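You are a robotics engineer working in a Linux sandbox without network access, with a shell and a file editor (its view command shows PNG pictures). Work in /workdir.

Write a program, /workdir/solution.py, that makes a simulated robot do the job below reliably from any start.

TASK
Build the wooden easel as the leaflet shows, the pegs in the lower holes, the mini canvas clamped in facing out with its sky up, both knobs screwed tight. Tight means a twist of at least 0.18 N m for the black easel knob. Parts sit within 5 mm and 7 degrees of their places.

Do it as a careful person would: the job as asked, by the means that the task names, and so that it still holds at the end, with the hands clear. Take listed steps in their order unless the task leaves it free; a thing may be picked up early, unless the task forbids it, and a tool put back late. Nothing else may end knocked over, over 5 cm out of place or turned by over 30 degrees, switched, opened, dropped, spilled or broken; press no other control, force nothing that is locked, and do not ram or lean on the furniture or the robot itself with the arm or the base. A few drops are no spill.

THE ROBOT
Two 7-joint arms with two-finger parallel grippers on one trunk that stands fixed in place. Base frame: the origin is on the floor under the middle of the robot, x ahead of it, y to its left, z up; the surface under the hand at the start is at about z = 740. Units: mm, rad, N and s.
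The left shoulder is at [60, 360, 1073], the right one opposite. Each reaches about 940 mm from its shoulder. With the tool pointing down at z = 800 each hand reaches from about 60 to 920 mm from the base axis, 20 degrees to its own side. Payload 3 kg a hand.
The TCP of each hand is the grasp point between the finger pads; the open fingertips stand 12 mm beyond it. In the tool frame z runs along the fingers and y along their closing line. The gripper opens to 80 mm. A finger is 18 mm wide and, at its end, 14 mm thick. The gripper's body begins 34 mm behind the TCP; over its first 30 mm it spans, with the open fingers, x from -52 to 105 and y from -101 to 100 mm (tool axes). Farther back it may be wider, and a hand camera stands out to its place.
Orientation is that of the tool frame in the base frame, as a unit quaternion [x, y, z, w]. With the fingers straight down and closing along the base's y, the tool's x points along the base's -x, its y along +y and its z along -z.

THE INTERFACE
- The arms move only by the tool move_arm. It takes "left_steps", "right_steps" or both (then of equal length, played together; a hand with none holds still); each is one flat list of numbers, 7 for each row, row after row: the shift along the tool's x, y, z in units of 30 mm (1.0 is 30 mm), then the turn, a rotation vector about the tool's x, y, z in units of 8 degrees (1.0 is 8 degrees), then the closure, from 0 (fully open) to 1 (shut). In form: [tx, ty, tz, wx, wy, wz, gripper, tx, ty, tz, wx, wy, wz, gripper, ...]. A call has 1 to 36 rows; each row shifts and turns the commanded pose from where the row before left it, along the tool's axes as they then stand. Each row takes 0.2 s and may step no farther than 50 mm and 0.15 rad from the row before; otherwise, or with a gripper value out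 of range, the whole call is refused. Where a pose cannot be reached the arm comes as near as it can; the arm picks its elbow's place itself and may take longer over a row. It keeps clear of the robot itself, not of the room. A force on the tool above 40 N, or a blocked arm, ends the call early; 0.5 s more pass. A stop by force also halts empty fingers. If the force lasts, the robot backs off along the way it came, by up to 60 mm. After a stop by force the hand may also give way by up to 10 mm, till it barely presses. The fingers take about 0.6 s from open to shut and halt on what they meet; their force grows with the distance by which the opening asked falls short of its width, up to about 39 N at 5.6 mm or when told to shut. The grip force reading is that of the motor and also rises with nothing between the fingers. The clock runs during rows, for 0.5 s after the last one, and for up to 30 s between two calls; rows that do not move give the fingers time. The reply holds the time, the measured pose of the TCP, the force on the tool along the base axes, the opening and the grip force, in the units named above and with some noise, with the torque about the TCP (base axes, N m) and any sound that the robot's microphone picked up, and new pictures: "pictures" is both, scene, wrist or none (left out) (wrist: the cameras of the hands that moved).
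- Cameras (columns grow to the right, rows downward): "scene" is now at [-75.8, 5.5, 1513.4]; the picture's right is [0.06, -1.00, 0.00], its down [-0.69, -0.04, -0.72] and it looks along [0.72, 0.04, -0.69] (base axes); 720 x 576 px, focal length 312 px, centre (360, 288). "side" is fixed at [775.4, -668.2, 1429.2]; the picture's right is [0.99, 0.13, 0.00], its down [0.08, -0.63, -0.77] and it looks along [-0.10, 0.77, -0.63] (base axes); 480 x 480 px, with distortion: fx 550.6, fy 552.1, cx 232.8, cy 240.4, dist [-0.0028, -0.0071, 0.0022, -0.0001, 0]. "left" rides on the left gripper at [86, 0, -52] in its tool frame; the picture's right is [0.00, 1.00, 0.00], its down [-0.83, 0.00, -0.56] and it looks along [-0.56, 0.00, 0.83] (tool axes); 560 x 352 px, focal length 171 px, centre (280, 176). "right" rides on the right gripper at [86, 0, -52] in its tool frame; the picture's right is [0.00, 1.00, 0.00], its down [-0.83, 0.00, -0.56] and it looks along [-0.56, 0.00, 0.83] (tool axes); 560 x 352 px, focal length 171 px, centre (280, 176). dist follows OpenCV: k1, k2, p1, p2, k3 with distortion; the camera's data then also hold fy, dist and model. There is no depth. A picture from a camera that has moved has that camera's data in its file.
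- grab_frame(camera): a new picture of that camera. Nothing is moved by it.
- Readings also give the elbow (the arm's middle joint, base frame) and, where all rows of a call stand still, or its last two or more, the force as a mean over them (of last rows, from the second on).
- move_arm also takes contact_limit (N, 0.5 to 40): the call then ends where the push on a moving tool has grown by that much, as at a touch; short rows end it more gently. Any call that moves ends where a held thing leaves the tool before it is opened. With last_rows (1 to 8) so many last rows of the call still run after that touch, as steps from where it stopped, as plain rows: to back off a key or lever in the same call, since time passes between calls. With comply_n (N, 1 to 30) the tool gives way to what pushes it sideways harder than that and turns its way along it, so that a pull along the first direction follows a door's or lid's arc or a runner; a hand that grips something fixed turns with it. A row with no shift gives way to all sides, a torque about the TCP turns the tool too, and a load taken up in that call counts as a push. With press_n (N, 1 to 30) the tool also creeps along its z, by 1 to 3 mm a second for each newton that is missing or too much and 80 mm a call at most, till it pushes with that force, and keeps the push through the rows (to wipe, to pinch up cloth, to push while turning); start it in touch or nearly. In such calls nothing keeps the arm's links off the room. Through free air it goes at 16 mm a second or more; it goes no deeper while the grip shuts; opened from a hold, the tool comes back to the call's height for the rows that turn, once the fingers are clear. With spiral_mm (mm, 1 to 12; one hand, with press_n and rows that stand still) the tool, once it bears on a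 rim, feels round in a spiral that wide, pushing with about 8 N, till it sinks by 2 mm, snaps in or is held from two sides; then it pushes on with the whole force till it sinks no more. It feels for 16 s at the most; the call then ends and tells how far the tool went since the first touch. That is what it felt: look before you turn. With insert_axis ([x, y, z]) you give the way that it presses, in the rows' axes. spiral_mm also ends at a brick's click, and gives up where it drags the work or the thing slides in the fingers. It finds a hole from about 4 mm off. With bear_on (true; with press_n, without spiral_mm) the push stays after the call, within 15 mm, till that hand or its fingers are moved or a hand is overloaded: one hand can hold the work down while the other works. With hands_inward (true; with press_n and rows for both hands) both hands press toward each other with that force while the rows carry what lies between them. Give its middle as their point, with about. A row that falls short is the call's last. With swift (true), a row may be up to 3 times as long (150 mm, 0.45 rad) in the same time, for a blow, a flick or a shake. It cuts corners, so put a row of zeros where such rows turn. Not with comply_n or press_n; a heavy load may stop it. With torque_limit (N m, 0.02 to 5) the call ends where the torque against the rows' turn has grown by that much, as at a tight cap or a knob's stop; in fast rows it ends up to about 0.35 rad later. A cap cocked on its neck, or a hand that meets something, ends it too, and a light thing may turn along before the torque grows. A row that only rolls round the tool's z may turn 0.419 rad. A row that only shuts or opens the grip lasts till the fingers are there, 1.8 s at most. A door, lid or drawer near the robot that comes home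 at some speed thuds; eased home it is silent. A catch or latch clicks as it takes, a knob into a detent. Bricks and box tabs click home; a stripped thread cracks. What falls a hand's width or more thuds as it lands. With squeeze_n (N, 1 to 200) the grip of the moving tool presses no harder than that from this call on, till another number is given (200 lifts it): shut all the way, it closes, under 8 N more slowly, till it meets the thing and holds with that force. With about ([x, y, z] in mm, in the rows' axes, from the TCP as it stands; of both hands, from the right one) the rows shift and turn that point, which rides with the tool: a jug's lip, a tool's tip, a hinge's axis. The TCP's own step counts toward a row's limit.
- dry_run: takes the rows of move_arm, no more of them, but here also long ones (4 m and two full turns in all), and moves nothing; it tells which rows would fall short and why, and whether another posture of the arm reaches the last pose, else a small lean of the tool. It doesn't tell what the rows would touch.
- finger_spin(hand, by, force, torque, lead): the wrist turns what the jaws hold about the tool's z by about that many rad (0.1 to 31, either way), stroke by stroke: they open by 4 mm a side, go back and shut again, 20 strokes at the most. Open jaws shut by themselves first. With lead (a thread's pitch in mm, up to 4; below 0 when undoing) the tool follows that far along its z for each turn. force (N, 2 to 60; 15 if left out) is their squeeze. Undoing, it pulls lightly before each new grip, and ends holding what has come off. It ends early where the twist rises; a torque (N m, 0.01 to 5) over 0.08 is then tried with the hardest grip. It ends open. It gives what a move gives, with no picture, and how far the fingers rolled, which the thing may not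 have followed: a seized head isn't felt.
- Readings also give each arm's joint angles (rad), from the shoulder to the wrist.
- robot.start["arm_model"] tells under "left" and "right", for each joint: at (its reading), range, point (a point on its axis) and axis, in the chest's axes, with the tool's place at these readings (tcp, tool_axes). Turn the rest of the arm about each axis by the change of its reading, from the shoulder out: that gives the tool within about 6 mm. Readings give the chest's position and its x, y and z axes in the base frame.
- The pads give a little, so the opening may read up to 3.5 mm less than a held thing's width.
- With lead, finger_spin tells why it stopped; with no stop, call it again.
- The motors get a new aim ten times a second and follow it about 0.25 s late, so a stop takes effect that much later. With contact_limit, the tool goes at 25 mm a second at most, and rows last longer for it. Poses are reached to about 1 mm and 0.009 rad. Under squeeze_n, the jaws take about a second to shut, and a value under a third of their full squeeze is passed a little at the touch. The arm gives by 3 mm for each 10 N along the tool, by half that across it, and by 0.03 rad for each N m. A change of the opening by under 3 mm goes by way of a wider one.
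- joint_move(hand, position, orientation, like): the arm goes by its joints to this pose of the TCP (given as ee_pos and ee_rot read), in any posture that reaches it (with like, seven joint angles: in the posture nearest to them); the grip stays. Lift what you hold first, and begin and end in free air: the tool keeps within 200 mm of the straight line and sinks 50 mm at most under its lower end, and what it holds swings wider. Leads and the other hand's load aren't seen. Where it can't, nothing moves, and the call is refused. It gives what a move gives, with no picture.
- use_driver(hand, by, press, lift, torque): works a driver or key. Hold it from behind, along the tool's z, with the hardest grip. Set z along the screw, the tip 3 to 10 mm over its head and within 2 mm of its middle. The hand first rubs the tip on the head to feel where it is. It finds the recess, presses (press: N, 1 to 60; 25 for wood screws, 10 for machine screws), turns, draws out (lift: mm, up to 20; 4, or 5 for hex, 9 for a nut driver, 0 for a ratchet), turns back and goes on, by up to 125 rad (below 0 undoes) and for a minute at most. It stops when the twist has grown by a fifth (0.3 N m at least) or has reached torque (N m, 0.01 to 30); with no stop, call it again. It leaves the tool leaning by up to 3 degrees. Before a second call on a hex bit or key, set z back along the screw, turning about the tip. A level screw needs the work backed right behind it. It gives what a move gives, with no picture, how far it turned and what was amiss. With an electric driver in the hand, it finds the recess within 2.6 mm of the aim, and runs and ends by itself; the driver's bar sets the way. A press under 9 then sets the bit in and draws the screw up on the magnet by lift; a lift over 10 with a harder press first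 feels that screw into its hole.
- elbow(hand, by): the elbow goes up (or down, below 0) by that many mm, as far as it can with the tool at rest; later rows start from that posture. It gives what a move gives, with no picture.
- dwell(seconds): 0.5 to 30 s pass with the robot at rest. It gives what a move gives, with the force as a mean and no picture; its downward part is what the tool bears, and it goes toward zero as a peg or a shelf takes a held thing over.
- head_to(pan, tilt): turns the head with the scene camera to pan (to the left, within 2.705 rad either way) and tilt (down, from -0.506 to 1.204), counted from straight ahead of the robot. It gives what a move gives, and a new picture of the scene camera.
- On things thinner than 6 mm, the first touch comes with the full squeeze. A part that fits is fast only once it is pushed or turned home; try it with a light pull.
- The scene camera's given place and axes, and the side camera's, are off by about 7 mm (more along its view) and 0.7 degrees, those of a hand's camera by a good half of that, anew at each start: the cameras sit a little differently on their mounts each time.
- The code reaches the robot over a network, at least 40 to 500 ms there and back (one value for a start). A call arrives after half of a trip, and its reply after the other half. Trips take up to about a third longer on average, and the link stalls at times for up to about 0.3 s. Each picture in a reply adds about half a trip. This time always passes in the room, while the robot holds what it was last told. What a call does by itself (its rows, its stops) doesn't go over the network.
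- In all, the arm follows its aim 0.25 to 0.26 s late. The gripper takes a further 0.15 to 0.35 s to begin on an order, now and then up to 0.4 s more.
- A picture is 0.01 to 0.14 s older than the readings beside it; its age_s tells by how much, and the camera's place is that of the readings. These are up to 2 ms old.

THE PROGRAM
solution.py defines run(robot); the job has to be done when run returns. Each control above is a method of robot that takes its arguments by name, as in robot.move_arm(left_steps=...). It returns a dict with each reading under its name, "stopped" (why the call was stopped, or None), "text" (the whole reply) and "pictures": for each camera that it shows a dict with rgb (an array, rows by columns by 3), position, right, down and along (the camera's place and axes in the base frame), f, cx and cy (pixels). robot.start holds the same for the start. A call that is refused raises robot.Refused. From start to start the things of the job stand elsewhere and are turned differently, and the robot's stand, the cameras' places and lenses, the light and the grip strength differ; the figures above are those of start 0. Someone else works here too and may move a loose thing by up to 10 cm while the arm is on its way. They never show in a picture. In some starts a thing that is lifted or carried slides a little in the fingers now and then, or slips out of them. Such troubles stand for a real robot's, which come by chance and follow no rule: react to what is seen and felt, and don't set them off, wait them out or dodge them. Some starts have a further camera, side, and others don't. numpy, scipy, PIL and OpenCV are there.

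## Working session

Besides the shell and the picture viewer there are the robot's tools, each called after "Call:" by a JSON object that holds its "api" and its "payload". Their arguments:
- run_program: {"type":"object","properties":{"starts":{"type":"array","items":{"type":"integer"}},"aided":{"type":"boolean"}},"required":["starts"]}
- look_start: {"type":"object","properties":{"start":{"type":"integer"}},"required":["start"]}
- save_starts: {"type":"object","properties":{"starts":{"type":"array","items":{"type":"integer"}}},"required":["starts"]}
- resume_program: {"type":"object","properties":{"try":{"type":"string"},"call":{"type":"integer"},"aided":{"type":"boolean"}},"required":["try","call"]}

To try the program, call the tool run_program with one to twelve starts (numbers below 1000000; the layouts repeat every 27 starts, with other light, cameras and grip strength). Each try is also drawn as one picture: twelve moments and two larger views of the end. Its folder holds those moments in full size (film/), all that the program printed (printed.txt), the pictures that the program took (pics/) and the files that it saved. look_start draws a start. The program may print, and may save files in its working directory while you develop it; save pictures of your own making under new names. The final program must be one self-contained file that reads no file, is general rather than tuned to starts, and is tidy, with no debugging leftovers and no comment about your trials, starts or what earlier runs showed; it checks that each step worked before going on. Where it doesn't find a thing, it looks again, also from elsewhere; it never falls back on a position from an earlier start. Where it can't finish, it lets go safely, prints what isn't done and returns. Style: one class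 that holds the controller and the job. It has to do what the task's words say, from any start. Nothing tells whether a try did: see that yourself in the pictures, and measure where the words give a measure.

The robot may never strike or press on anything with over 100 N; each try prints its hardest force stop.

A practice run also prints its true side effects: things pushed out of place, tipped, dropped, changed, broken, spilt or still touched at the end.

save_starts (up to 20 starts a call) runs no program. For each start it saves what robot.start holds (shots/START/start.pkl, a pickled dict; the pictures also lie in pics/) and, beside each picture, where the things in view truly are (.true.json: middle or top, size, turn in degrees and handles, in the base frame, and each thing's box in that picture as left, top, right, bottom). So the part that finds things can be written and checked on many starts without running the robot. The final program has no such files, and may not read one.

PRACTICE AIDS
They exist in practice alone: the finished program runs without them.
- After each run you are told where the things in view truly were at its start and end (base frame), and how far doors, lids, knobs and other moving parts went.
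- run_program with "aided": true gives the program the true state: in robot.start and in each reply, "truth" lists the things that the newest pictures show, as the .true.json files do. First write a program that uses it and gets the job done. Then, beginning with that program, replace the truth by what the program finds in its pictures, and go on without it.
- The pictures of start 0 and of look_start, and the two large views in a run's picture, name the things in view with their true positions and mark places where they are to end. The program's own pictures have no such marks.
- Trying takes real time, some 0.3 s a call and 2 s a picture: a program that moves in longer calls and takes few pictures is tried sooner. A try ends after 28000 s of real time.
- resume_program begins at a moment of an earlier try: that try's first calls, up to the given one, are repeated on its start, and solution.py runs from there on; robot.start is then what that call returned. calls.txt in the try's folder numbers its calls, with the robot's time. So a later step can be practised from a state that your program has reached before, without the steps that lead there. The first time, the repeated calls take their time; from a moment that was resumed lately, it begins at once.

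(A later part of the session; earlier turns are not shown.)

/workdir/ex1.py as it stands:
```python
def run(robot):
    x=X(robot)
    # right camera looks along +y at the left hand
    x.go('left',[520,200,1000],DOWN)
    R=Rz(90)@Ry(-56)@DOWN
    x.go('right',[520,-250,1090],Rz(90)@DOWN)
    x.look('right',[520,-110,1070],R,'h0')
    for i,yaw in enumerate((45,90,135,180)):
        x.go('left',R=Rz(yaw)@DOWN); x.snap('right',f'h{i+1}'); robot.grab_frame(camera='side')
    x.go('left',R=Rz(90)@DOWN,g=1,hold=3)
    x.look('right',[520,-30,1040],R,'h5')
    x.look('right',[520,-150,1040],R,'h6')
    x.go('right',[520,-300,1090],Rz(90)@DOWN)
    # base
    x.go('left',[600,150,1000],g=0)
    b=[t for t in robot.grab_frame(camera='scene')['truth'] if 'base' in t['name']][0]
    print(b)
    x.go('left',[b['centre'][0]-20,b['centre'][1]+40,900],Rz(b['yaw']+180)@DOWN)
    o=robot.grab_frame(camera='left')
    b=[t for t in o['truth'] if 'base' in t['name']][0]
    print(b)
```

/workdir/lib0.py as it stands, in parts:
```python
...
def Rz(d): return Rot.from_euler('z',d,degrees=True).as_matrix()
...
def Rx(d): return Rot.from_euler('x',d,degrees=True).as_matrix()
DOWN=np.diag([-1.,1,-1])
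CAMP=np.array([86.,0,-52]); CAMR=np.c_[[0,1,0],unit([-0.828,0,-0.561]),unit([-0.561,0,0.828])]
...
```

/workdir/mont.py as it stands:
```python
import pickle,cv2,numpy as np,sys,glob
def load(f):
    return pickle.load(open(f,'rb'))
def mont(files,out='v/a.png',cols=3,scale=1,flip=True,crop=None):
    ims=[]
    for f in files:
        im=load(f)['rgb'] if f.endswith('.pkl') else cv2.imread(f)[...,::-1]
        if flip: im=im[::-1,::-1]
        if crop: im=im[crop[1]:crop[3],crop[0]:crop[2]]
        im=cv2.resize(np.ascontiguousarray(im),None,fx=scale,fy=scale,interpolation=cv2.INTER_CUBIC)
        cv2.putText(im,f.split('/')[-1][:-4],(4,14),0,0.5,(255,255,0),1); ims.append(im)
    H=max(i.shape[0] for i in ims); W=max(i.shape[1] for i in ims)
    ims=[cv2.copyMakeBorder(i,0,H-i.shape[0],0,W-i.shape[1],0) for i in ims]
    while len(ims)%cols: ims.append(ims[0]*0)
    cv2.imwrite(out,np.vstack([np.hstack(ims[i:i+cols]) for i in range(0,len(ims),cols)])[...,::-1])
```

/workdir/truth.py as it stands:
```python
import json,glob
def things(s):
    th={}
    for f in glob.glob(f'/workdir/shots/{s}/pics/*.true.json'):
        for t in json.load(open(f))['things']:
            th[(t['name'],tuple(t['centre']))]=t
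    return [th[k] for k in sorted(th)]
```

View /workdir/v/a.png

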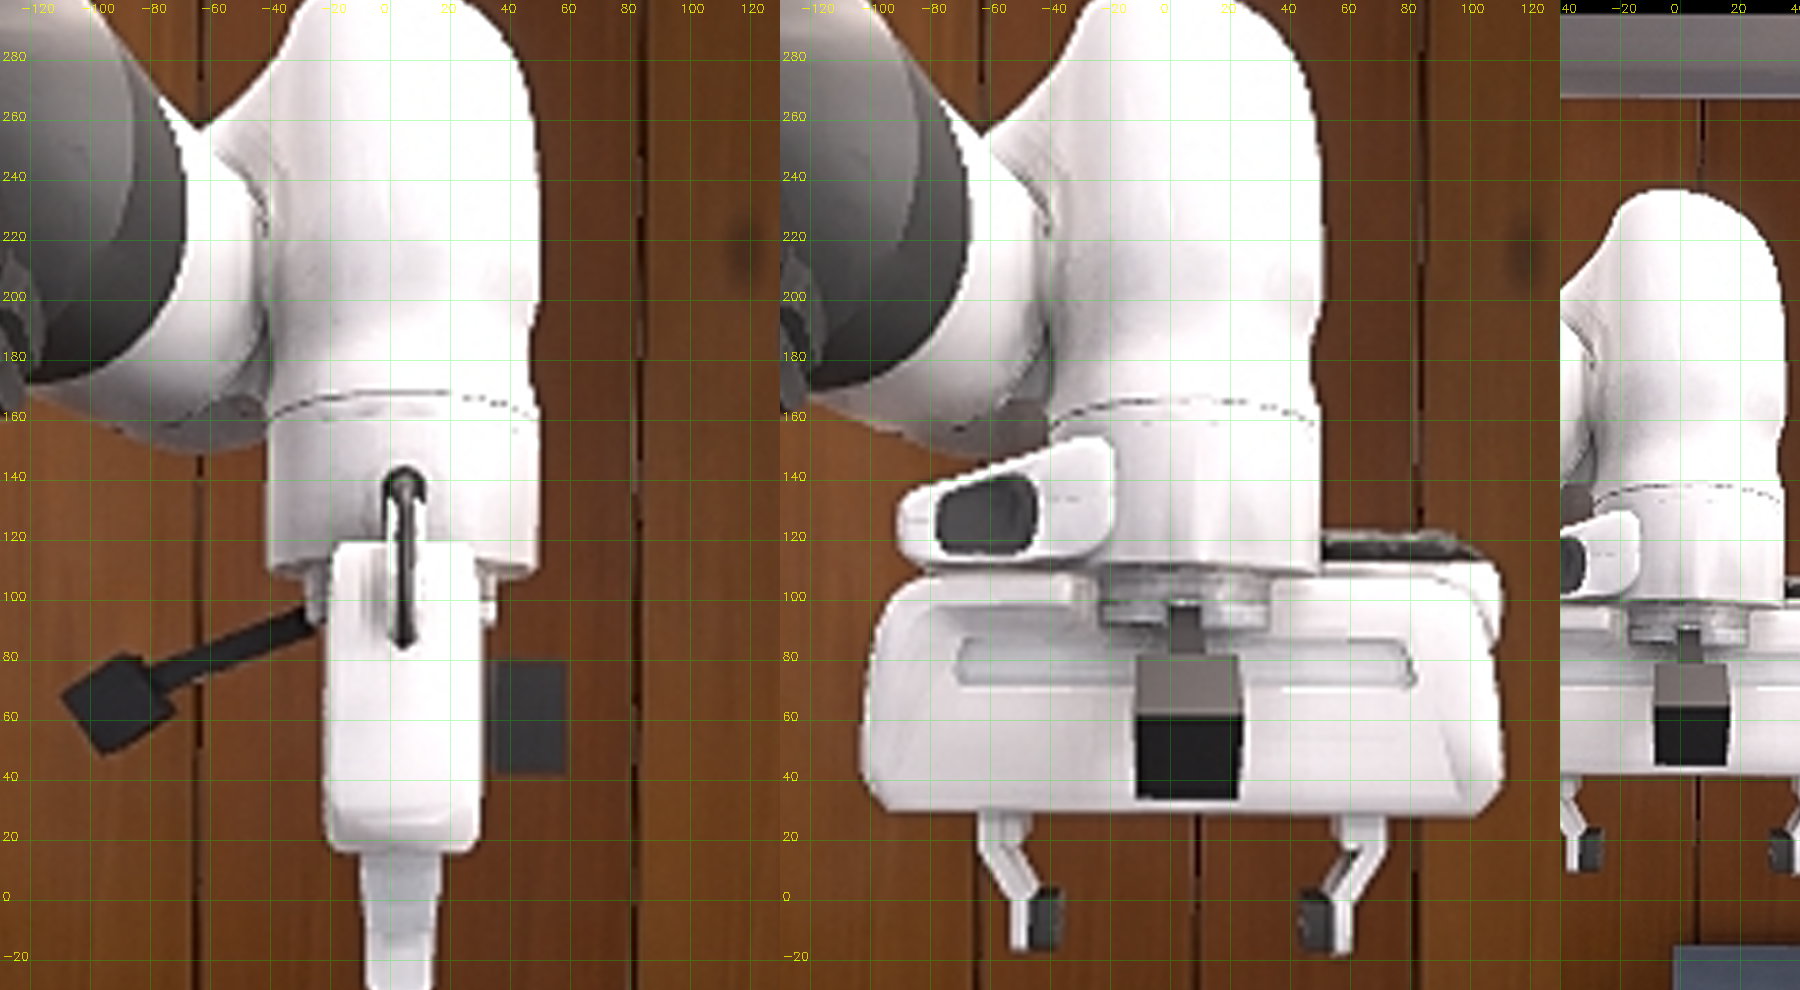

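```bash
cd /workdir
cat > geo.py <<'E'
import numpy as np, cv2, pickle
from scipy.spatial.transform import Rotation as Rot
from scipy.optimize import least_squares
from lib0 import *
def T(R=np.eye(3),p=(0,0,0)):
    M=np.eye(4); M[:3,:3]=R; M[:3,3]=p; return M
def ap(M,P): return P@M[:3,:3].T+M[:3,3]
def ex(v): return T(Rot.from_rotvec(v[3:]).as_matrix(),v[:3])
def boxedges(lo,hi):
    C=np.array([[x,y,z] for x in(lo[0],hi[0]) for y in(lo[1],hi[1]) for z in(lo[2],hi[2])],float)
    return [(C[i],C[j]) for i in range(8) for j in range(i) if i^j in(1,2,4)]
def loop(P):
    P=np.array(P,float); return [(P[i],P[(i+1)%len(P)]) for i in range(len(P))]
def prism(prof,L):
    a=[(-L/2,y,z) for y,z in prof]; b=[(L/2,y,z) for y,z in prof]
    return loop(a)+loop(b)+[(np.array(p,float),np.array(q,float)) for p,q in zip(a,b)]
def rect(cx,cy,z,a,b): return loop([(cx-a/2,cy-b/2,z),(cx+a/2,cy-b/2,z),(cx+a/2,cy+b/2,z),(cx-a/2,cy+b/2,z)])
def circ(c,r,u,v,n=12):
    t=np.arange(n)*2*np.pi/n; return loop(np.array(c)+r/np.cos(np.pi/n)**0.67*(np.outer(np.cos(t),u)+np.outer(np.sin(t),v)))
def tr(M,E): return [(ap(M,a),ap(M,b)) for a,b in E]
I=np.eye(4)
def hidden(P,c,solids,eps=0.4):
    h=np.zeros(len(P),bool)
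    for M,lo,hi in solids:
        Mi=np.linalg.inv(M); o=ap(Mi,c); d=ap(Mi,P)-o; d[np.abs(d)<1e-9]=1e-9
        a=(np.array(lo)+eps-o)/d; b=(np.array(hi)-eps-o)/d
        t0=np.minimum(a,b).max(1); t1=np.maximum(a,b).min(1)
        h|=(t0<t1)&(t0<1)&(t1>0)
    return h
def camT(d):
    R=np.c_[d['right'],d['down'],d['along']]; U,_,V=np.linalg.svd(R); return T(U@V,d['position'])
MOUNT=T(CAMR,CAMP)
def handsolids(w):
    S=[(I,(-21,-104,-110),(21,104,-32))]
    for s in(1,-1):
        for lo,hi,z0,z1 in((w/2-2,w/2+17,-11,14),(w/2+2,w/2+24,-22,-9),(w/2+8,w/2+30,-36,-18)):
            a,b=sorted((s*lo,s*hi)); S.append((I,(-13,a,z0),(13,b,z1)))
    return S
def project(d,C,P):
    Q=ap(np.linalg.inv(C),P); z=np.maximum(Q[:,2],1e-3)
    return np.c_[d['cx']-.5+d['f']*Q[:,0]/z,d['cy']-.5+d['f']*Q[:,1]/z]
def measure(img,uv,n,R):
    s=np.arange(-R-1.5,R+1.6,0.5); t=np.c_[-n[:,1],n[:,0]]
    prof=0
    for k in(-1,0,1):
        m=(uv[:,None]+s[None,:,None]*n[:,None]+k*t[:,None]).astype(np.float32)
        prof=prof+cv2.remap(img,m[...,0],m[...,1],cv2.INTER_CUBIC)/3
    g=np.linalg.norm(prof[:,2:]-prof[:,:-2],axis=2); s=s[1:-1]
    pk=(g[:,1:-1]>=g[:,:-2])&(g[:,1:-1]>g[:,2:])
    sc=np.where(pk,np.sqrt(g[:,1:-1])*np.exp(-0.5*(s[1:-1]/R*1.3)**2),0); i=sc.argmax(1)+1; r=np.arange(len(g))
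    a,b,c=g[r,i-1],g[r,i],g[r,i+1]
    return s[i]+0.25*(a-c)/np.minimum(a-2*b+c,-1e-6),np.where(sc.max(1)>0,b,0)
E
cat > fit1.py <<'E'
from geo import *
import glob,sys
def base(p):
    M=T(Rx(-p['a']),(0,p['yr'],p['zr'])); L,W=p['L'],p['W']
    E=boxedges((-120,-80,0),(120,80,p['t']))+tr(M,[e for e in boxedges((-L/2,-W/2,-30),(L/2,W/2,0)) if max(e[0][2],e[1][2])==0]+rect(p['s'],p['yh'],0,p['h'],p['h'])+rect(-p['s'],p['yh'],0,p['h'],p['h']))
    return E,[(I,(-120,-80,0),(120,80,p['t'])),(M,(-L/2,-W/2,-50),(L/2,W/2,0))]
def trough(p):
    W=p['W']/2; L=p['L']; H=p['H']
    E=prism([(-W,0),(W,0),(W,H),(p['b'],H),(p['b'],p['fl']),(-W+p['lip'],p['fl']),(-W+p['lip'],p['lh']),(-W,p['lh'])],L)+rect(p['s'],p['yh'],H,p['h'],p['hy'])+rect(-p['s'],p['yh'],H,p['h'],p['hy'])
    return E,[(I,(-L/2,p['b'],0),(L/2,W,H)),(I,(-L/2,-W,0),(L/2,W,p['fl'])),(I,(-L/2,-W,0),(L/2,-W+p['lip'],p['lh']))]
def ledge(p):
    W=p['W']/2; L=p['L']; H=p['H']
    E=prism([(-W,0),(W,0),(W,H),(-W+p['lip'],H),(-W+p['lip'],p['lh']),(-W,p['lh'])],L)+rect(p['s'],p['yh'],H,p['h'],p['hy'])+rect(-p['s'],p['yh'],H,p['h'],p['hy'])
    return E,[(I,(-L/2,-W,0),(L/2,W,H)),(I,(-L/2,-W,0),(L/2,-W+p['lip'],p['lh']))]
def clamp(p):
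    W=p['W']/2; L=p['L']; H=p['H']; b=p['b']
    E=prism([(-W,0),(-W+p['lip'],0),(-W+p['lip'],b),(W,b),(W,H),(-W,H)],L)+rect(p['s'],p['yh'],H,p['h'],p['hy'])+rect(-p['s'],p['yh'],H,p['h'],p['hy'])
    M=T(Rx(p['a']),(0,0,p['dz']))
    return tr(M,E),[(M,(-L/2,-W,b),(L/2,W,H)),(M,(-L/2,-W,0),(L/2,-W+p['lip'],H))]
def crown(p):
    lo,hi=(-p['L']/2,-p['W']/2,0),(p['L']/2,p['W']/2,p['H'])
    return boxedges(lo,hi)+sum((circ((s*p['s'],0,p['H']),p['r'],(1,0,0),(0,1,0)) for s in(1,-1)),[]),[(I,lo,hi)]
def upright(p):
    # x along the length, stud at -x
    a=p['W']/2; L=130; c=-L+p['c']; k=p['k']/2
    sq=lambda x,a:[(x,-a,8-a),(x,a,8-a),(x,a,8+a),(x,-a,8+a)]
    A,B,C=np.array(sq(p['x0'],a)),np.array(sq(c,a)),np.array(sq(p['x1'],k))
    E=loop(A)+list(zip(A,B))+list(zip(B,C))+loop(C)
    for s in(1,-1):
        for h in('h1','h2'): E+=circ((p[h],s*a,8),p['r'],(1,0,0),(0,0,1),8)
    E+=[(np.array([p['x2'],-2,8.]),np.array([p['x2'],2,8.]))]
    return E,[(I,(c,-a,0),(p['x0'],a,16)),(I,(p['x1'],-k,8-k),(0,k,8+k))]
def block(p):
    lo,hi=(-90,-20,0),(90,20,p['H'])
    return boxedges(lo,hi)+sum((circ((p[k],0,p['H']),p['r'],(1,0,0),(0,1,0)) for k in('h1','h2')),[]),[(I,lo,hi),(I,(6,-15,30),(84,15,54))]
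SH=dict(base=(base,dict(a=12,yr=35,zr=56,L=200,W=40,t=14,s=60,yh=0,h=17)),
 trough=(trough,dict(W=68,L=200,H=14,b=-2,fl=4,lip=5,lh=14,s=60,yh=16,h=17,hy=17)),
 ledge=(ledge,dict(W=53,L=220,H=17,lip=7,lh=23,s=60,yh=10,h=17,hy=17)),
 clamp=(clamp,dict(W=53,L=164,H=23,b=6,lip=7,s=60,yh=10,h=17,hy=17,a=0,dz=0)),
 crown=(crown,dict(W=24,L=170,H=12,s=60,r=4)),
 upright=(upright,dict(W=16,c=5,k=11,x0=130,x1=-130,x2=-152,h1=60,h2=38,r=3.3)),
 block=(block,dict(H=36,h1=-68,h2=-25,r=4)))
NM={'easel base':'base','brush trough':'trough','canvas ledge':'ledge','dark canvas clamp':'clamp','crown rail':'crown','easel upright':'upright','fittings block':'block'}
def run(files,hands,out):
    V=[pickle.load(open(f,'rb')) for f in files]
    objs={}
    for d in V:
        d['img']=d['rgb'].astype(np.float32); d['objs']=[]
        for t in d['truth']:
            if t['name'] in NM:
                k=(NM[t['name']],)+tuple(t['centre'][:2]); objs[k]=t; d['objs'].append(k)
    X={}
    for k,t in objs.items():
        X[k,0],X[k,1],X[k,2]=t['centre'][0],t['centre'][1],t['yaw']
    for h in set(hands):
        for i in range(6): X[h,i]=0.
    for n,(f,p) in SH.items():
        for a,v in p.items(): X[n,a]=v
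    keys=list(X); x=np.array([X[k] for k in keys],float); x0=x.copy()
    sig=np.array([0.3 if isinstance(k[0],tuple) else (4 if k[1]<3 else 0.4) if k[0] in hands else 5 for k in keys])
    def state(x):
        X=dict(zip(keys,x))
        shp={n:f({a:X[n,a] for a in p}) for n,(f,p) in SH.items()}
        shp={n:(np.array(e),s) for n,(e,s) in shp.items()}
        pose={k:T(Rz(X[k,2]),(X[k,0],X[k,1],740)) for k in objs}
        cal={h:ex(np.array([X[h,i] for i in range(6)])*[1,1,1,.01745,.01745,.01745]) for h in set(hands)}
        return shp,pose,cal
    for it,R in enumerate((5,5,4,4,3,3,2,2,1.5,1.5,1.5)):
        shp,pose,cal=state(x); obs=[]; vis=[]
        for d,h in zip(V,hands):
            C0=camT(d); C=C0@cal[h]; tool=C0@np.linalg.inv(MOUNT)
            sol=[(tool@M,lo,hi) for M,lo,hi in handsolids(80)]+[(pose[k]@M,lo,hi) for k in d['objs'] for M,lo,hi in shp[k[0]][1]]
            im=cv2.resize(d['rgb'][...,::-1],None,fx=3,fy=3,interpolation=cv2.INTER_CUBIC)
            for k in d['objs']:
                E=ap(pose[k],shp[k[0]][0]); L=np.linalg.norm(E[:,1]-E[:,0],axis=1)
                if np.linalg.norm(pose[k][:3,3]-C[:3,3])>330: continue
                nn=np.clip(L/3,1,25).astype(int); ei=np.repeat(np.arange(len(E)),nn); tt=np.concatenate([(np.arange(m)+.5)/m for m in nn])[:,None]
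                P=E[ei,0]*(1-tt)+E[ei,1]*tt; uv=project(d,C,P); dv=project(d,C,P+(E[ei,1]-E[ei,0])/L[ei,None]*.1)-uv
                ok=(uv>6).all(1)&(uv<[554,346]).all(1)&~hidden(P,C[:3,3],sol,0.1)&(np.linalg.norm(dv,axis=1)>0.025)
                if ok.sum()<5: continue
                uv,dv,ei,tt=uv[ok],dv[ok],ei[ok],tt[ok]; n=np.c_[-dv[:,1],dv[:,0]]/np.linalg.norm(dv,axis=1)[:,None]
                o,g=measure(d['img'],uv,n,R); w=np.clip((g-5)/25,0,1)
                obs.append((d,h,C0,k,ei,tt,uv+o[:,None]*n,n,w))
                for q,oo,ww in zip(uv,o,w): cv2.circle(im,(int(q[0]*3+1.5),int(q[1]*3+1.5)),1,(255,0,0) if ww<.3 else (0,255,0) if abs(oo)<.6 else (0,0,255),-1)
            vis.append(im)
        def res(x):
            shp,pose,cal=state(x); r=[]
            for d,h,C0,k,ei,tt,m,n,w in obs:
                E=shp[k[0]][0]; P=ap(pose[k],E[ei,0]*(1-tt)+E[ei,1]*tt)
                r.append(((project(d,C0@cal[h],P)-m)*n).sum(1))
            return np.concatenate(r)
        r=res(x); w0=np.concatenate([o[-1] for o in obs]); J=np.stack([(res(x+1e-3*e)-r)/1e-3 for e in np.eye(len(x))],1)
        pr=1/sig**2*np.array([1e4 if it<3 and k[0] in SH else 1 for k in keys]); dx=0*x
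        for _ in range(10):
            rr=r+J@dx; w=w0/(1+(rr/(R/4))**2)
            H=J.T@(J*w[:,None])+np.diag(pr); dx=-np.linalg.solve(H,J.T@(w*r)+pr*(x-x0))
        x=x+dx; print(it,len(r),np.median(np.abs(rr[w0>.5])).round(3),end='; ')
    X=dict(zip(keys,x)); print()
    for h in set(hands): print(h,[round(X[h,i],2) for i in range(6)])
    for k in objs: print(k,objs[k]['yaw'],[round(float(X[k,i]),2) for i in range(3)])
    for n,(f,p) in SH.items(): print(n,{a:round(float(X[n,a]),2) for a in p})
    for i,im in enumerate(vis): cv2.imwrite(f'v/{out}{i:02d}.png',im[::-1,::-1])
if __name__=='__main__':
    np.set_printoptions(legacy='1.25')
    run(sorted(glob.glob('runs/005_start12/p[0-9]*.pkl')),['left']*19+['right']*9,'f')
E
time python3 fit1.py
```

```text
0 9065 1.457; 1 8923 0.712; 2 9053 0.46; 3 9100 0.288; 4 8981 0.268; 5 9339 0.279; 6 9350 0.264; 7 9378 0.265; 8 9389 0.255; 9 9391 0.255; 10 9407 0.254; 
left [1.22, 2.74, -9.64, 0.1, 0.06, 0.17]
right [-0.01, 2.46, -0.89, 0.34, -0.57, -0.12]
('base', 747.0, -2.0) -97.0 [747.16, -1.98, -96.7]
('upright', 589.0, -17.0) 89.0 [589.23, -17.1, 88.88]
('upright', 628.0, 0.0) 90.0 [628.41, 0.1, 89.99]
('trough', 567.0, 271.0) -89.0 [567.37, 270.9, -88.81]
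('ledge', 684.0, 314.0) -95.0 [684.4, 314.79, -94.73]
('clamp', 781.0, 330.0) -97.0 [781.37, 330.79, -96.87]
('crown', 898.0, 240.0) -124.0 [898.24, 240.13, -123.69]
('block', 619.0, -271.0) -106.0 [619.49, -271.01, -106.19]
('base', 795.0, 33.0) -92.0 [796.29, 33.16, -92.2]
base {'a': 20.46, 'yr': 40.46, 'zr': 51.42, 'L': 201.31, 'W': 40.26, 't': 16.64, 's': 55.39, 'yh': 1.38, 'h': 25.33}
trough {'W': 67.72, 'L': 199.19, 'H': 13.76, 'b': -1.96, 'fl': 4.21, 'lip': 5.66, 'lh': 13.38, 's': 60.09, 'yh': 15.85, 'h': 17.46, 'hy': 17.34}
ledge {'W': 52.62, 'L': 219.38, 'H': 15.87, 'lip': 8.69, 'lh': 22.67, 's': 59.93, 'yh': 9.36, 'h': 17.54, 'hy': 17.18}
clamp {'W': 52.78, 'L': 163.35, 'H': 21.93, 'b': 5.92, 'lip': 8.22, 's': 60.02, 'yh': 9.54, 'h': 17.51, 'hy': 17.56, 'a': 0.22, 'dz': 1.1}
crown {'W': 23.59, 'L': 169.0, 'H': 12.09, 's': 59.7, 'r': 3.9}
upright {'W': 16.06, 'c': 10.49, 'k': 2.77, 'x0': 130.52, 'x1': -129.53, 'x2': -151.77, 'h1': 56.97, 'h2': 34.91, 'r': 8.39}
block {'H': 32.07, 'h1': -67.99, 'h2': -22.95, 'r': 3.73}
real	0m11.491s
user	0m12.796s
sys	0m0.777s
```

```bash
cd /workdir; python3 - <<'E'
import cv2,numpy as np
r=lambda i,b:cv2.imread(f'v/f{i:02d}.png')[b[1]*3:b[3]*3,b[0]*3:b[2]*3]
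a=np.vstack([np.hstack([r(17,(100,80,380,310)),r(24,(0,100,280,330))]),r(13,(0,125,560,215)),r(11,(0,125,560,215))])
cv2.imwrite('v/a.png',a)
E
```

```text
(no output)
```

View /workdir/v/a.png

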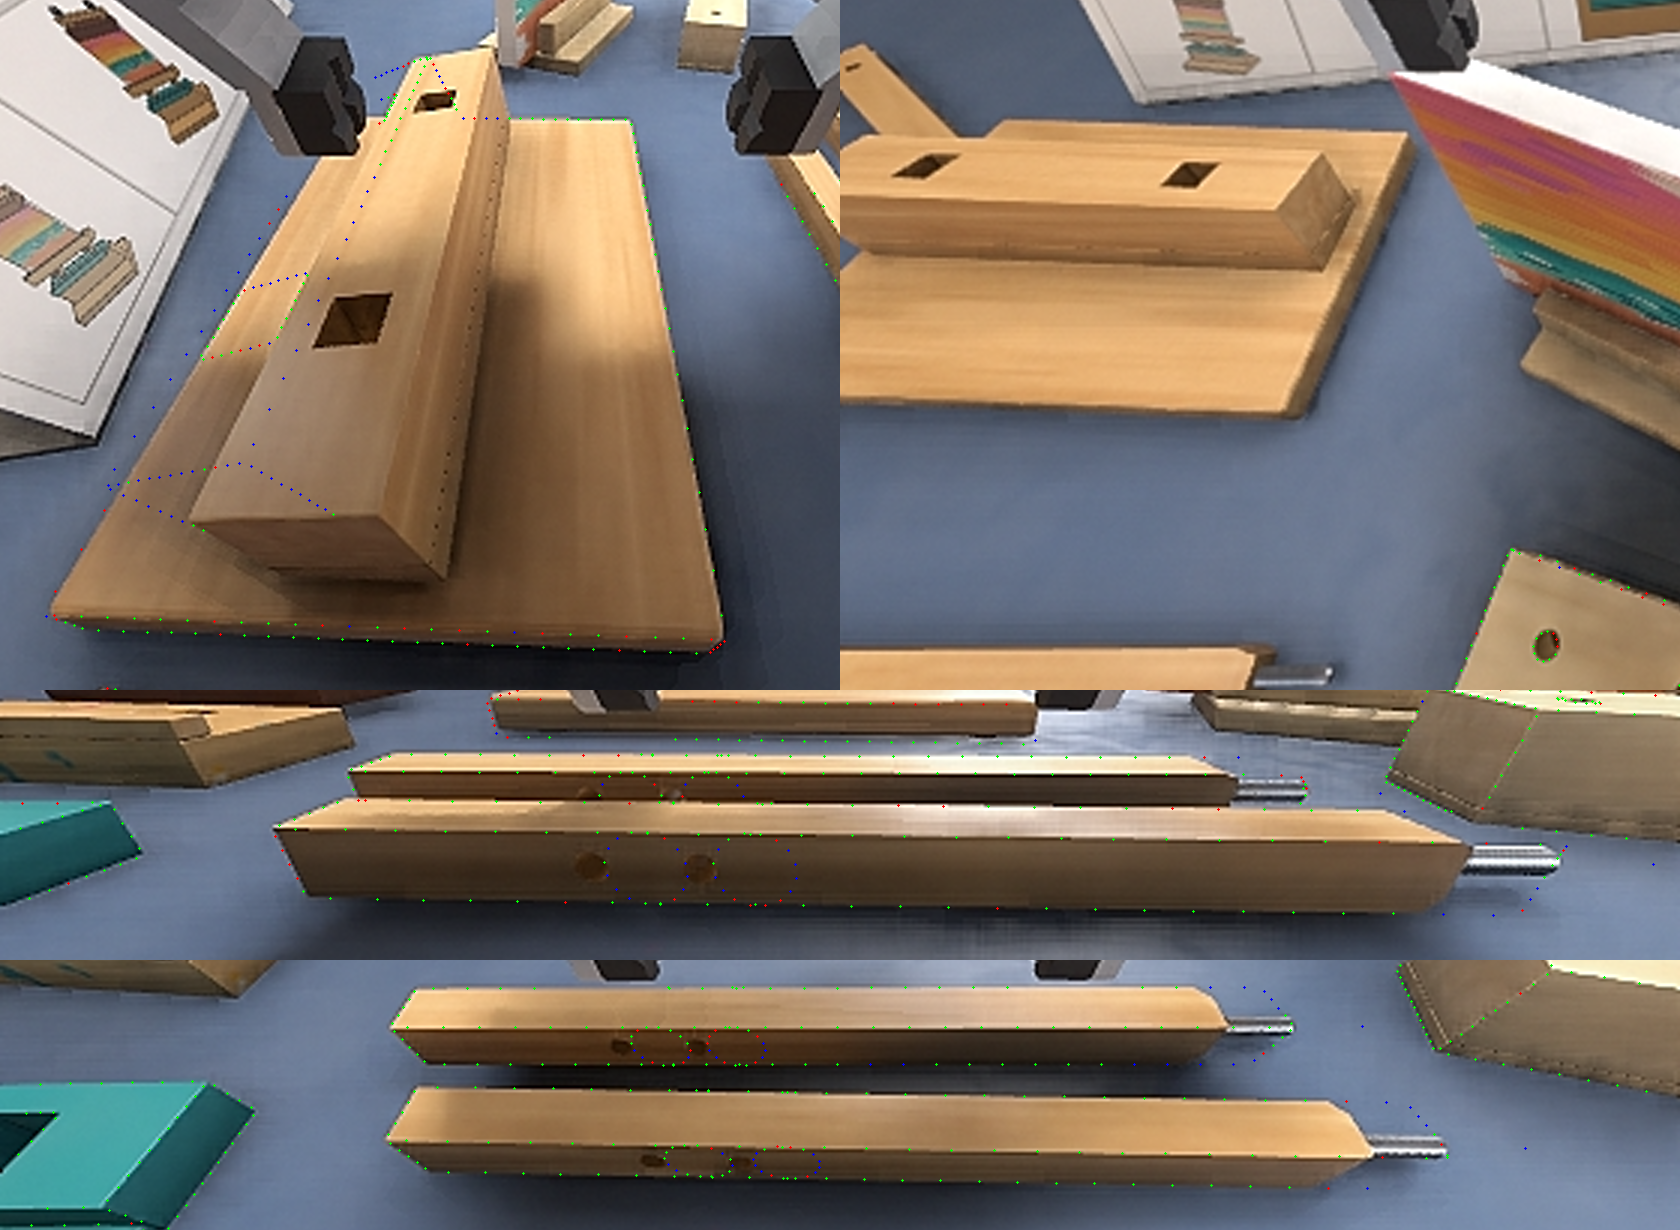

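```bash
cd /workdir; cat > ortho.py <<'E'
from geo import *
CAL={'left':ex(np.array([1.22, 2.74, -9.64, 0.1, 0.06, 0.17])*[1,1,1,.01745,.01745,.01745]),'right':ex(np.array([-0.01, 2.46, -0.89, 0.34, -0.57, -0.12])*[1,1,1,.01745,.01745,.01745])}
def ortho(d,C,o,u,v,ur,vr,s,grid=10,gam=0.8):
    a=np.arange(ur[0],ur[1],1/s); b=np.arange(vr[1],vr[0],-1/s); A,B=np.meshgrid(a,b)
    P=np.array(o)+A[...,None]*u+B[...,None]*v
    uv=project(d,C,P.reshape(-1,3)).reshape(A.shape+(2,)).astype(np.float32)
    im=cv2.remap(d['rgb'],uv[...,0],uv[...,1],cv2.INTER_CUBIC)[...,::-1]; im=(255*(im/255.)**gam).astype(np.uint8); ov=im.copy()
    for x in range(int(np.ceil(ur[0]/grid))*grid,ur[1],grid): cv2.line(ov,(int((x-ur[0])*s),0),(int((x-ur[0])*s),9999),(0,255,0),1); cv2.putText(im,str(x),(int((x-ur[0])*s)+2,12),0,0.4,(0,0,255))
    for z in range(int(np.ceil(vr[0]/grid))*grid,vr[1],grid): cv2.line(ov,(0,int((vr[1]-z)*s)),(9999,int((vr[1]-z)*s)),(0,255,0),1); cv2.putText(im,str(z),(2,int((vr[1]-z)*s)-2),0,0.4,(0,0,255))
    return cv2.addWeighted(im,0.75,ov,0.25,0)
def stack(rows):
    R=[]
    for r in rows:
        H=max(i.shape[0] for i in r); R.append(np.hstack([cv2.copyMakeBorder(i,0,H-i.shape[0],0,4,0) for i in r]))
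    W=max(r.shape[1] for r in R); return np.vstack([cv2.copyMakeBorder(r,0,4,0,W-r.shape[1],0) for r in R])
E
python3 - <<'E'
from ortho import *
L=lambda i:pickle.load(open(f'runs/005_start12/p{i:02d}.pkl','rb'))
def O(i,M,o,u,v,*a,**k):
    d=L(i); return ortho(d,camT(d)@CAL['left' if i<19 else 'right'],ap(M,np.array(o,float)),M[:3,:3]@u,M[:3,:3]@v,*a,**k)
B=T(Rz(-92.2),(796.2,33.1,740)); U=T(Rz(88.88),(589.23,-17.1,740))
X,Y,Z=np.eye(3)
r1=[O(17,B,(-100,0,0),-Y,Z,(-60,30),(0,70),7), O(24,B,(100,0,0),Y,Z,(-10,80),(0,70),7)]
r2=[O(13,U,(130,8,0),-X,Z,(-5,105),(-3,19),8),O(13,U,(130,8,0),-X,Z,(240,290),(-3,19),8),O(12,U,(130,0,16),-X,-Y,(240,290),(-11,11),8)]
d=L(20); C=camT(d)@CAL['right']; 
p=np.array([556,-461,740.]); 
r3=[ortho(d,C,p,-Y,Z,(-20,20),(-5,55),8)]
for i in (22,):
    r3.append(O(i,T(Rz(-106.19),(619.49,-271.01,740)),(68,0,0),X,Z,(-25,25),(15,65),9))
r3.append(O(21,T(Rz(-106.19),(619.49,-271.01,740)),(68,0,52),X,Y,(-25,25),(-25,25),9))
r3.append(O(23,T(Rz(-106.19),(619.49,-271.01,740)),(20,0,52),X,Y,(-25,25),(-25,25),9))
cv2.imwrite('v/a.png',stack([r1,r2,r3]))
E
```

```text
(no output)
```

View /workdir/v/a.png

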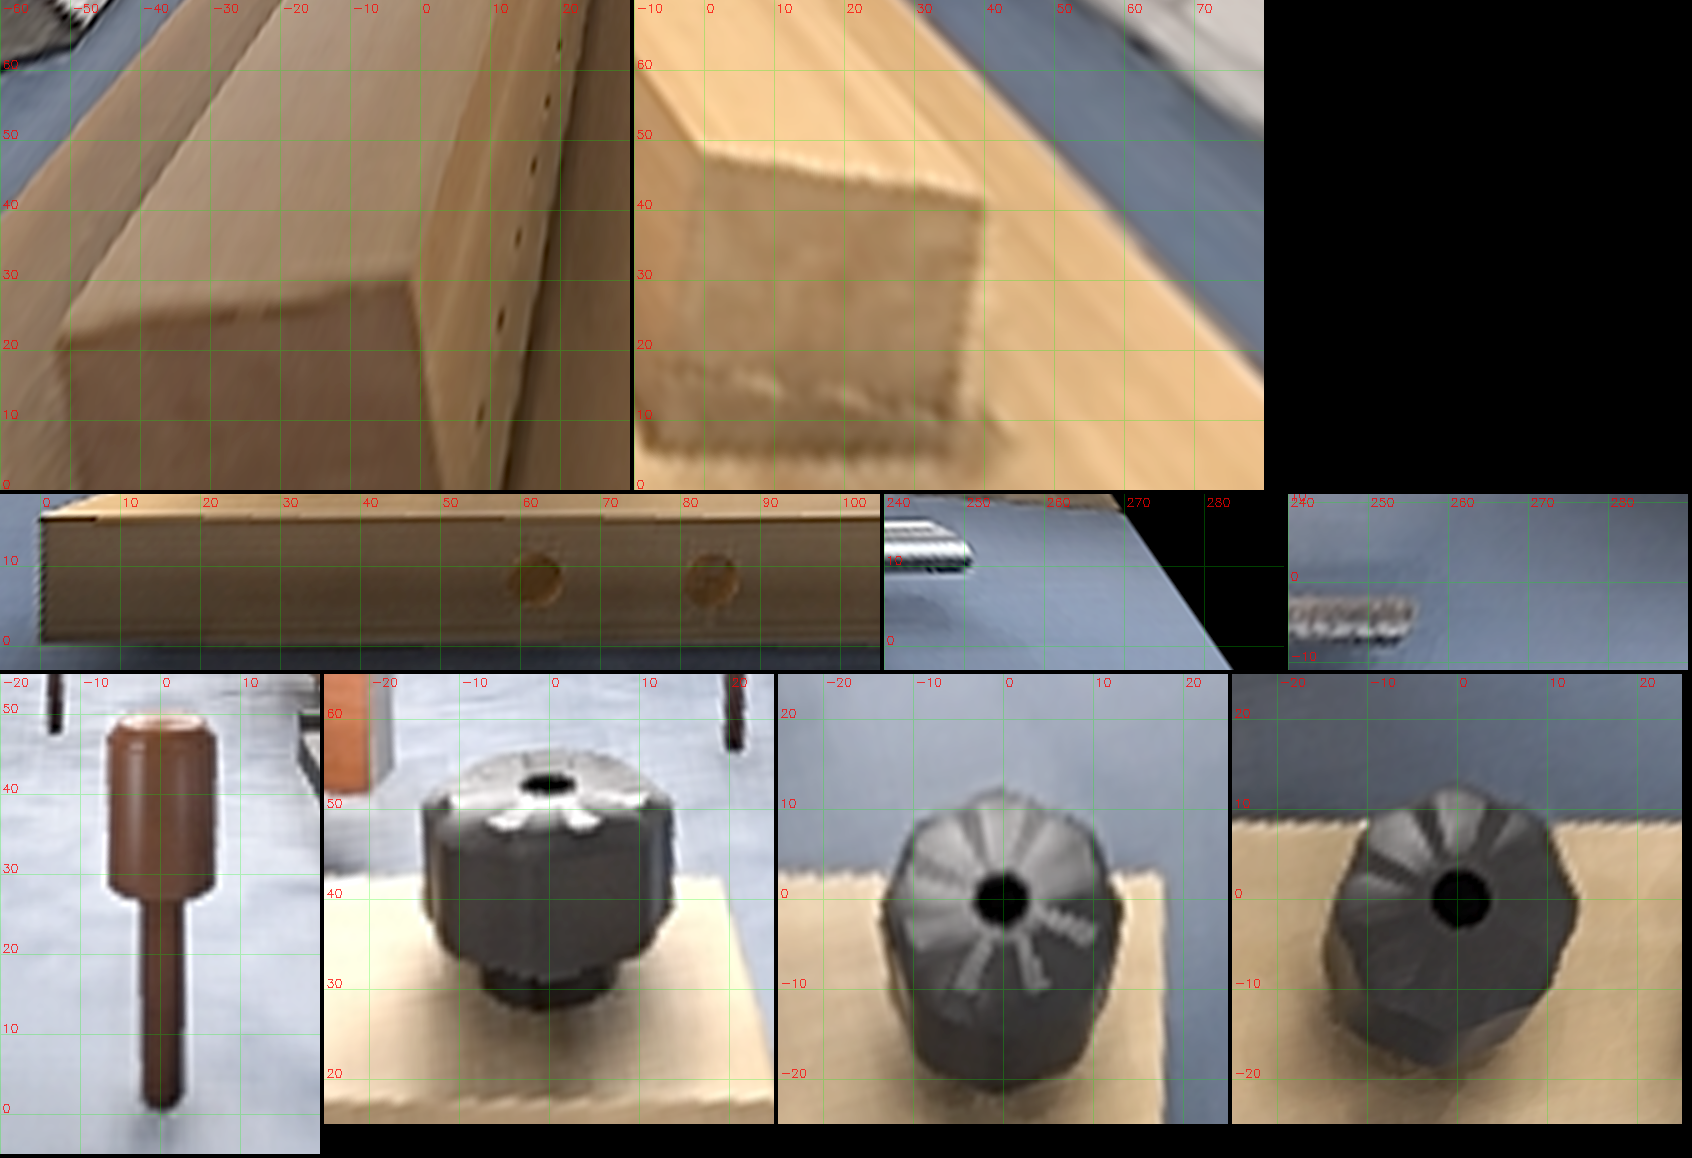

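```bash
cd /workdir; python3 - <<'E'
from ortho import *
L=lambda i:pickle.load(open(f'runs/005_start12/p{i:02d}.pkl','rb'))
B=T(Rz(-92.2),(796.2,33.1,740)); Bi=np.linalg.inv(B)
def ray(i,u,v):
    d=L(i); C=Bi@camT(d)@CAL['left' if i<19 else 'right']
    u,v=559-u,351-v
    return C[:3,3],C[:3,:3]@[(u-279.5)/171.2,(v-175.5)/171.2,1]
def tri(*o):
    A=np.zeros((3,3));b=np.zeros(3)
    for k in o:
        c,r=ray(*k); r=r/np.linalg.norm(r); M=np.eye(3)-np.outer(r,r); A+=M;b+=M@c
    return np.linalg.solve(A,b).round(1)
f=lambda x,y:(17,100+x/3-.33,80+y/3-.33); g=lambda x,y:(24,(x-840)/3-.33,100+y/3-.33)
print('left socket',tri(f(353,320),g(925,166)),'right',tri(f(435,101),g(1189,175)))
print('right front corner',tri(f(495,55),g(1276,211)),'right back',tri(f(420,60),g(1322,152)))
E
python3 - <<'E'
s=open('/workdir/fit1.py').read()
s=s.replace("dict(a=12,yr=35,zr=56,L=200,W=40,t=14,s=60,yh=0,h=17)","dict(a=10,yr=24,zr=56,L=190,W=40,t=16,s=60,yh=0,h=17)")
s=s.replace("dict(W=16,c=5,k=11,x0=130,x1=-130,x2=-152,h1=60,h2=38,r=3.3)","dict(W=16,c=26,k=9,x0=130,x1=-110,x2=-130,h1=68,h2=46,r=3.4)").replace("H=36,h1=-68,h2=-25","H=32,h1=-68,h2=-23")
open('/workdir/fit1.py','w').write(s)
E
python3 fit1.py | tail -19;  python3 - <<'E'
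from ortho import *
L=lambda i:pickle.load(open(f'runs/005_start12/p{i:02d}.pkl','rb'))
def O(i,M,o,u,v,*a,**k):
    d=L(i); return ortho(d,camT(d)@CAL['left' if i<19 else 'right'],ap(M,np.array(o,float)),M[:3,:3]@u,M[:3,:3]@v,*a,**k)
U=T(Rz(88.88),(589.23,-17.1,740));U2=T(Rz(90),(628.4,0.1,740))
X,Y,Z=np.eye(3)
r=lambda i,b:cv2.imread(f'v/f{i:02d}.png')[b[1]*3:b[3]*3,b[0]*3:b[2]*3]
cv2.imwrite('v/a.png',stack([[O(27,U,(130,0,8),-X,Z,(215,265),(-5,21),10),O(27,U,(130,0,16),-X,-Y,(215,265),(-13,13),10),O(23,U,(130,0,8),-X,-Y,(215,265),(-13,13),10)],[r(17,(100,80,380,310)),r(16,(30,90,330,240))]]))
E
```

```text
left socket [-60.5  12.   55.5] right [60.2 11.9 55.7]
right front corner [108.9  -7.7  56.1] right back [110.9  29.6  52.6]
0 9178 1.191; 1 9043 0.539; 2 9105 0.37; 3 9142 0.28; 4 9121 0.265; 5 9144 0.265; 6 9139 0.253; 7 9137 0.252; 8 9138 0.244; 9 9141 0.243; 10 9164 0.242; 
left [1.19, 2.73, -9.64, 0.1, 0.07, 0.17]
right [0.21, 2.39, -0.94, 0.31, -0.59, -0.13]
('base', 747.0, -2.0) -97.0 [747.15, -1.98, -96.7]
('upright', 589.0, -17.0) 89.0 [589.23, -17.1, 88.87]
('upright', 628.0, 0.0) 90.0 [628.44, 0.13, 90.01]
('trough', 567.0, 271.0) -89.0 [567.36, 270.9, -88.81]
('ledge', 684.0, 314.0) -95.0 [684.39, 314.79, -94.73]
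('clamp', 781.0, 330.0) -97.0 [781.36, 330.79, -96.87]
('crown', 898.0, 240.0) -124.0 [898.24, 240.13, -123.69]
('block', 619.0, -271.0) -106.0 [619.48, -270.91, -106.2]
('base', 795.0, 33.0) -92.0 [796.23, 33.16, -92.23]
base {'a': 12.76, 'yr': 26.73, 'zr': 54.3, 'L': 190.0, 'W': 51.71, 't': 16.55, 's': 60.41, 'yh': -1.22, 'h': 13.14}
trough {'W': 67.72, 'L': 199.2, 'H': 13.76, 'b': -1.96, 'fl': 4.21, 'lip': 5.66, 'lh': 13.38, 's': 60.09, 'yh': 15.85, 'h': 17.46, 'hy': 17.33}
ledge {'W': 52.62, 'L': 219.4, 'H': 15.87, 'lip': 8.68, 'lh': 22.67, 's': 59.93, 'yh': 9.36, 'h': 17.55, 'hy': 17.18}
clamp {'W': 52.77, 'L': 163.37, 'H': 21.93, 'b': 5.91, 'lip': 8.22, 's': 60.02, 'yh': 9.54, 'h': 17.52, 'hy': 17.56, 'a': 0.22, 'dz': 1.1}
crown {'W': 23.59, 'L': 169.0, 'H': 12.09, 's': 59.71, 'r': 3.9}
upright {'W': 16.06, 'c': 29.83, 'k': 11.31, 'x0': 130.51, 'x1': -106.2, 'x2': -129.47, 'h1': 68.38, 'h2': 46.32, 'r': 3.31}
block {'H': 32.1, 'h1': -68.0, 'h2': -22.96, 'r': 3.73}
```

View /workdir/v/a.png

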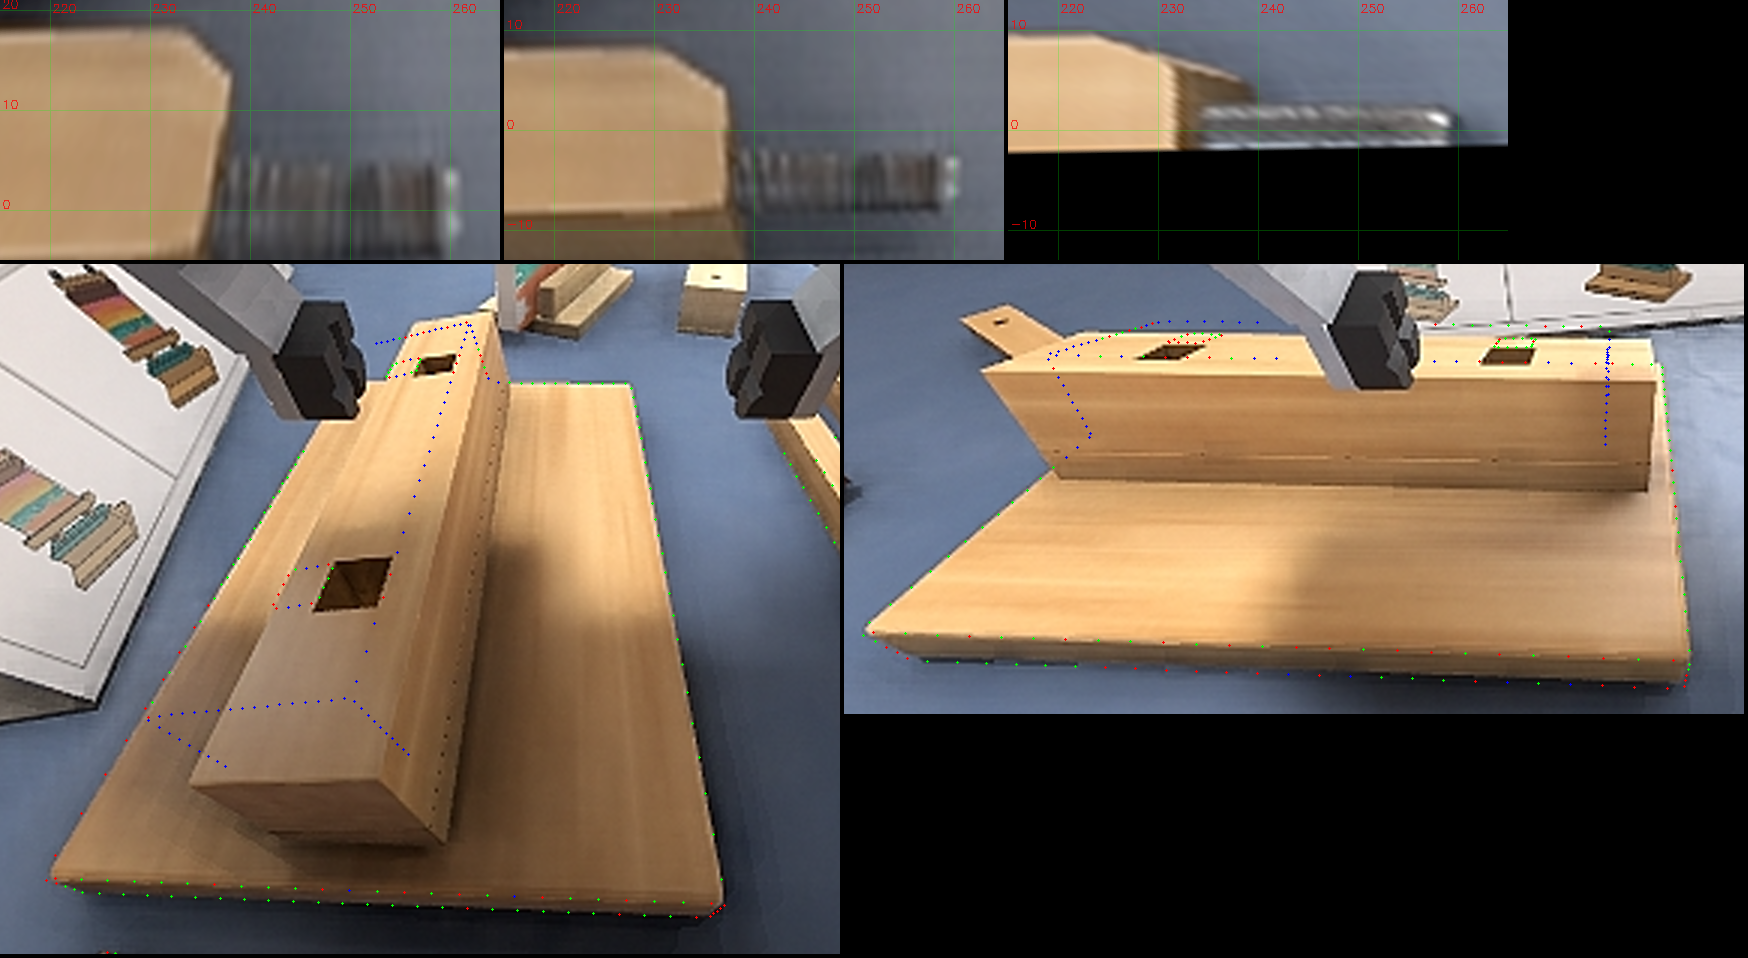

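```bash
cd /workdir; sed -i 's/dict(a=10,yr=24,zr=56,L=190,W=40,t=16,s=60,yh=0,h=17)/dict(a=10,yr=12,zr=55.6,L=220,W=40,t=16,s=60,yh=0,h=17)/' fit1.py; python3 fit1.py | grep -E "base|left|right"; python3 - <<'E'
from ortho import *
L=lambda i:pickle.load(open(f'runs/005_start12/p{i:02d}.pkl','rb'))
def O(i,M,o,u,v,*a,**k):
    d=L(i); return ortho(d,camT(d)@CAL['left' if i<19 else 'right'],ap(M,np.array(o,float)),M[:3,:3]@u,M[:3,:3]@v,*a,**k)
X,Y,Z=np.eye(3)
B=T(Rz(-92.2),(796.2,33.1,740)); K=T(Rz(-115),(744,-246,740))
# fingers in the tool frame
def F(n,o,u,v,*a,**k):
    d=pickle.load(open(f'runs/005_start12/{n}.pkl','rb')); return ortho(d,MOUNT@CAL['left' if n[0]=='p' else 'right'],np.array(o,float),u,v,*a,**k)
cv2.imwrite('v/a.png',stack([[O(17,B,(-110,0,0),-Y,Z,(-45,25),(5,65),6),O(25,K,(60,0,0),Y,Z,(-50,50),(-5,55),6),O(22,K,(0,-8,0),X,Z,(-100,100),(0,145),2.5,20)],
 [F('p03',(9,0,0),-Y,-Z,(-75,-25),(-16,40),7),F('p03',(9,0,0),-Y,-Z,(25,75),(-16,40),7),F('g100',(9,0,0),-Y,-Z,(-30,30),(-16,40),7),F('p03',(0,40,0),-X,-Z,(-20,20),(-16,40),7)]]))
E
```

```text
left [1.22, 2.71, -9.68, 0.1, 0.06, 0.17]
right [0.19, 2.36, -0.95, 0.31, -0.59, -0.13]
('base', 747.0, -2.0) -97.0 [747.12, -1.83, -96.62]
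('upright', 589.0, -17.0) 89.0 [589.2, -17.1, 88.87]
('upright', 628.0, 0.0) 90.0 [628.41, 0.13, 90.0]
('base', 795.0, 33.0) -92.0 [796.26, 33.24, -92.15]
base {'a': 8.77, 'yr': 11.88, 'zr': 56.32, 'L': 220.25, 'W': 39.78, 't': 16.48, 's': 60.35, 'yh': -0.11, 'h': 16.8}
upright {'W': 16.06, 'c': 29.81, 'k': 11.29, 'x0': 130.53, 'x1': -106.21, 'x2': -129.47, 'h1': 68.43, 'h2': 46.31, 'r': 3.31}
```

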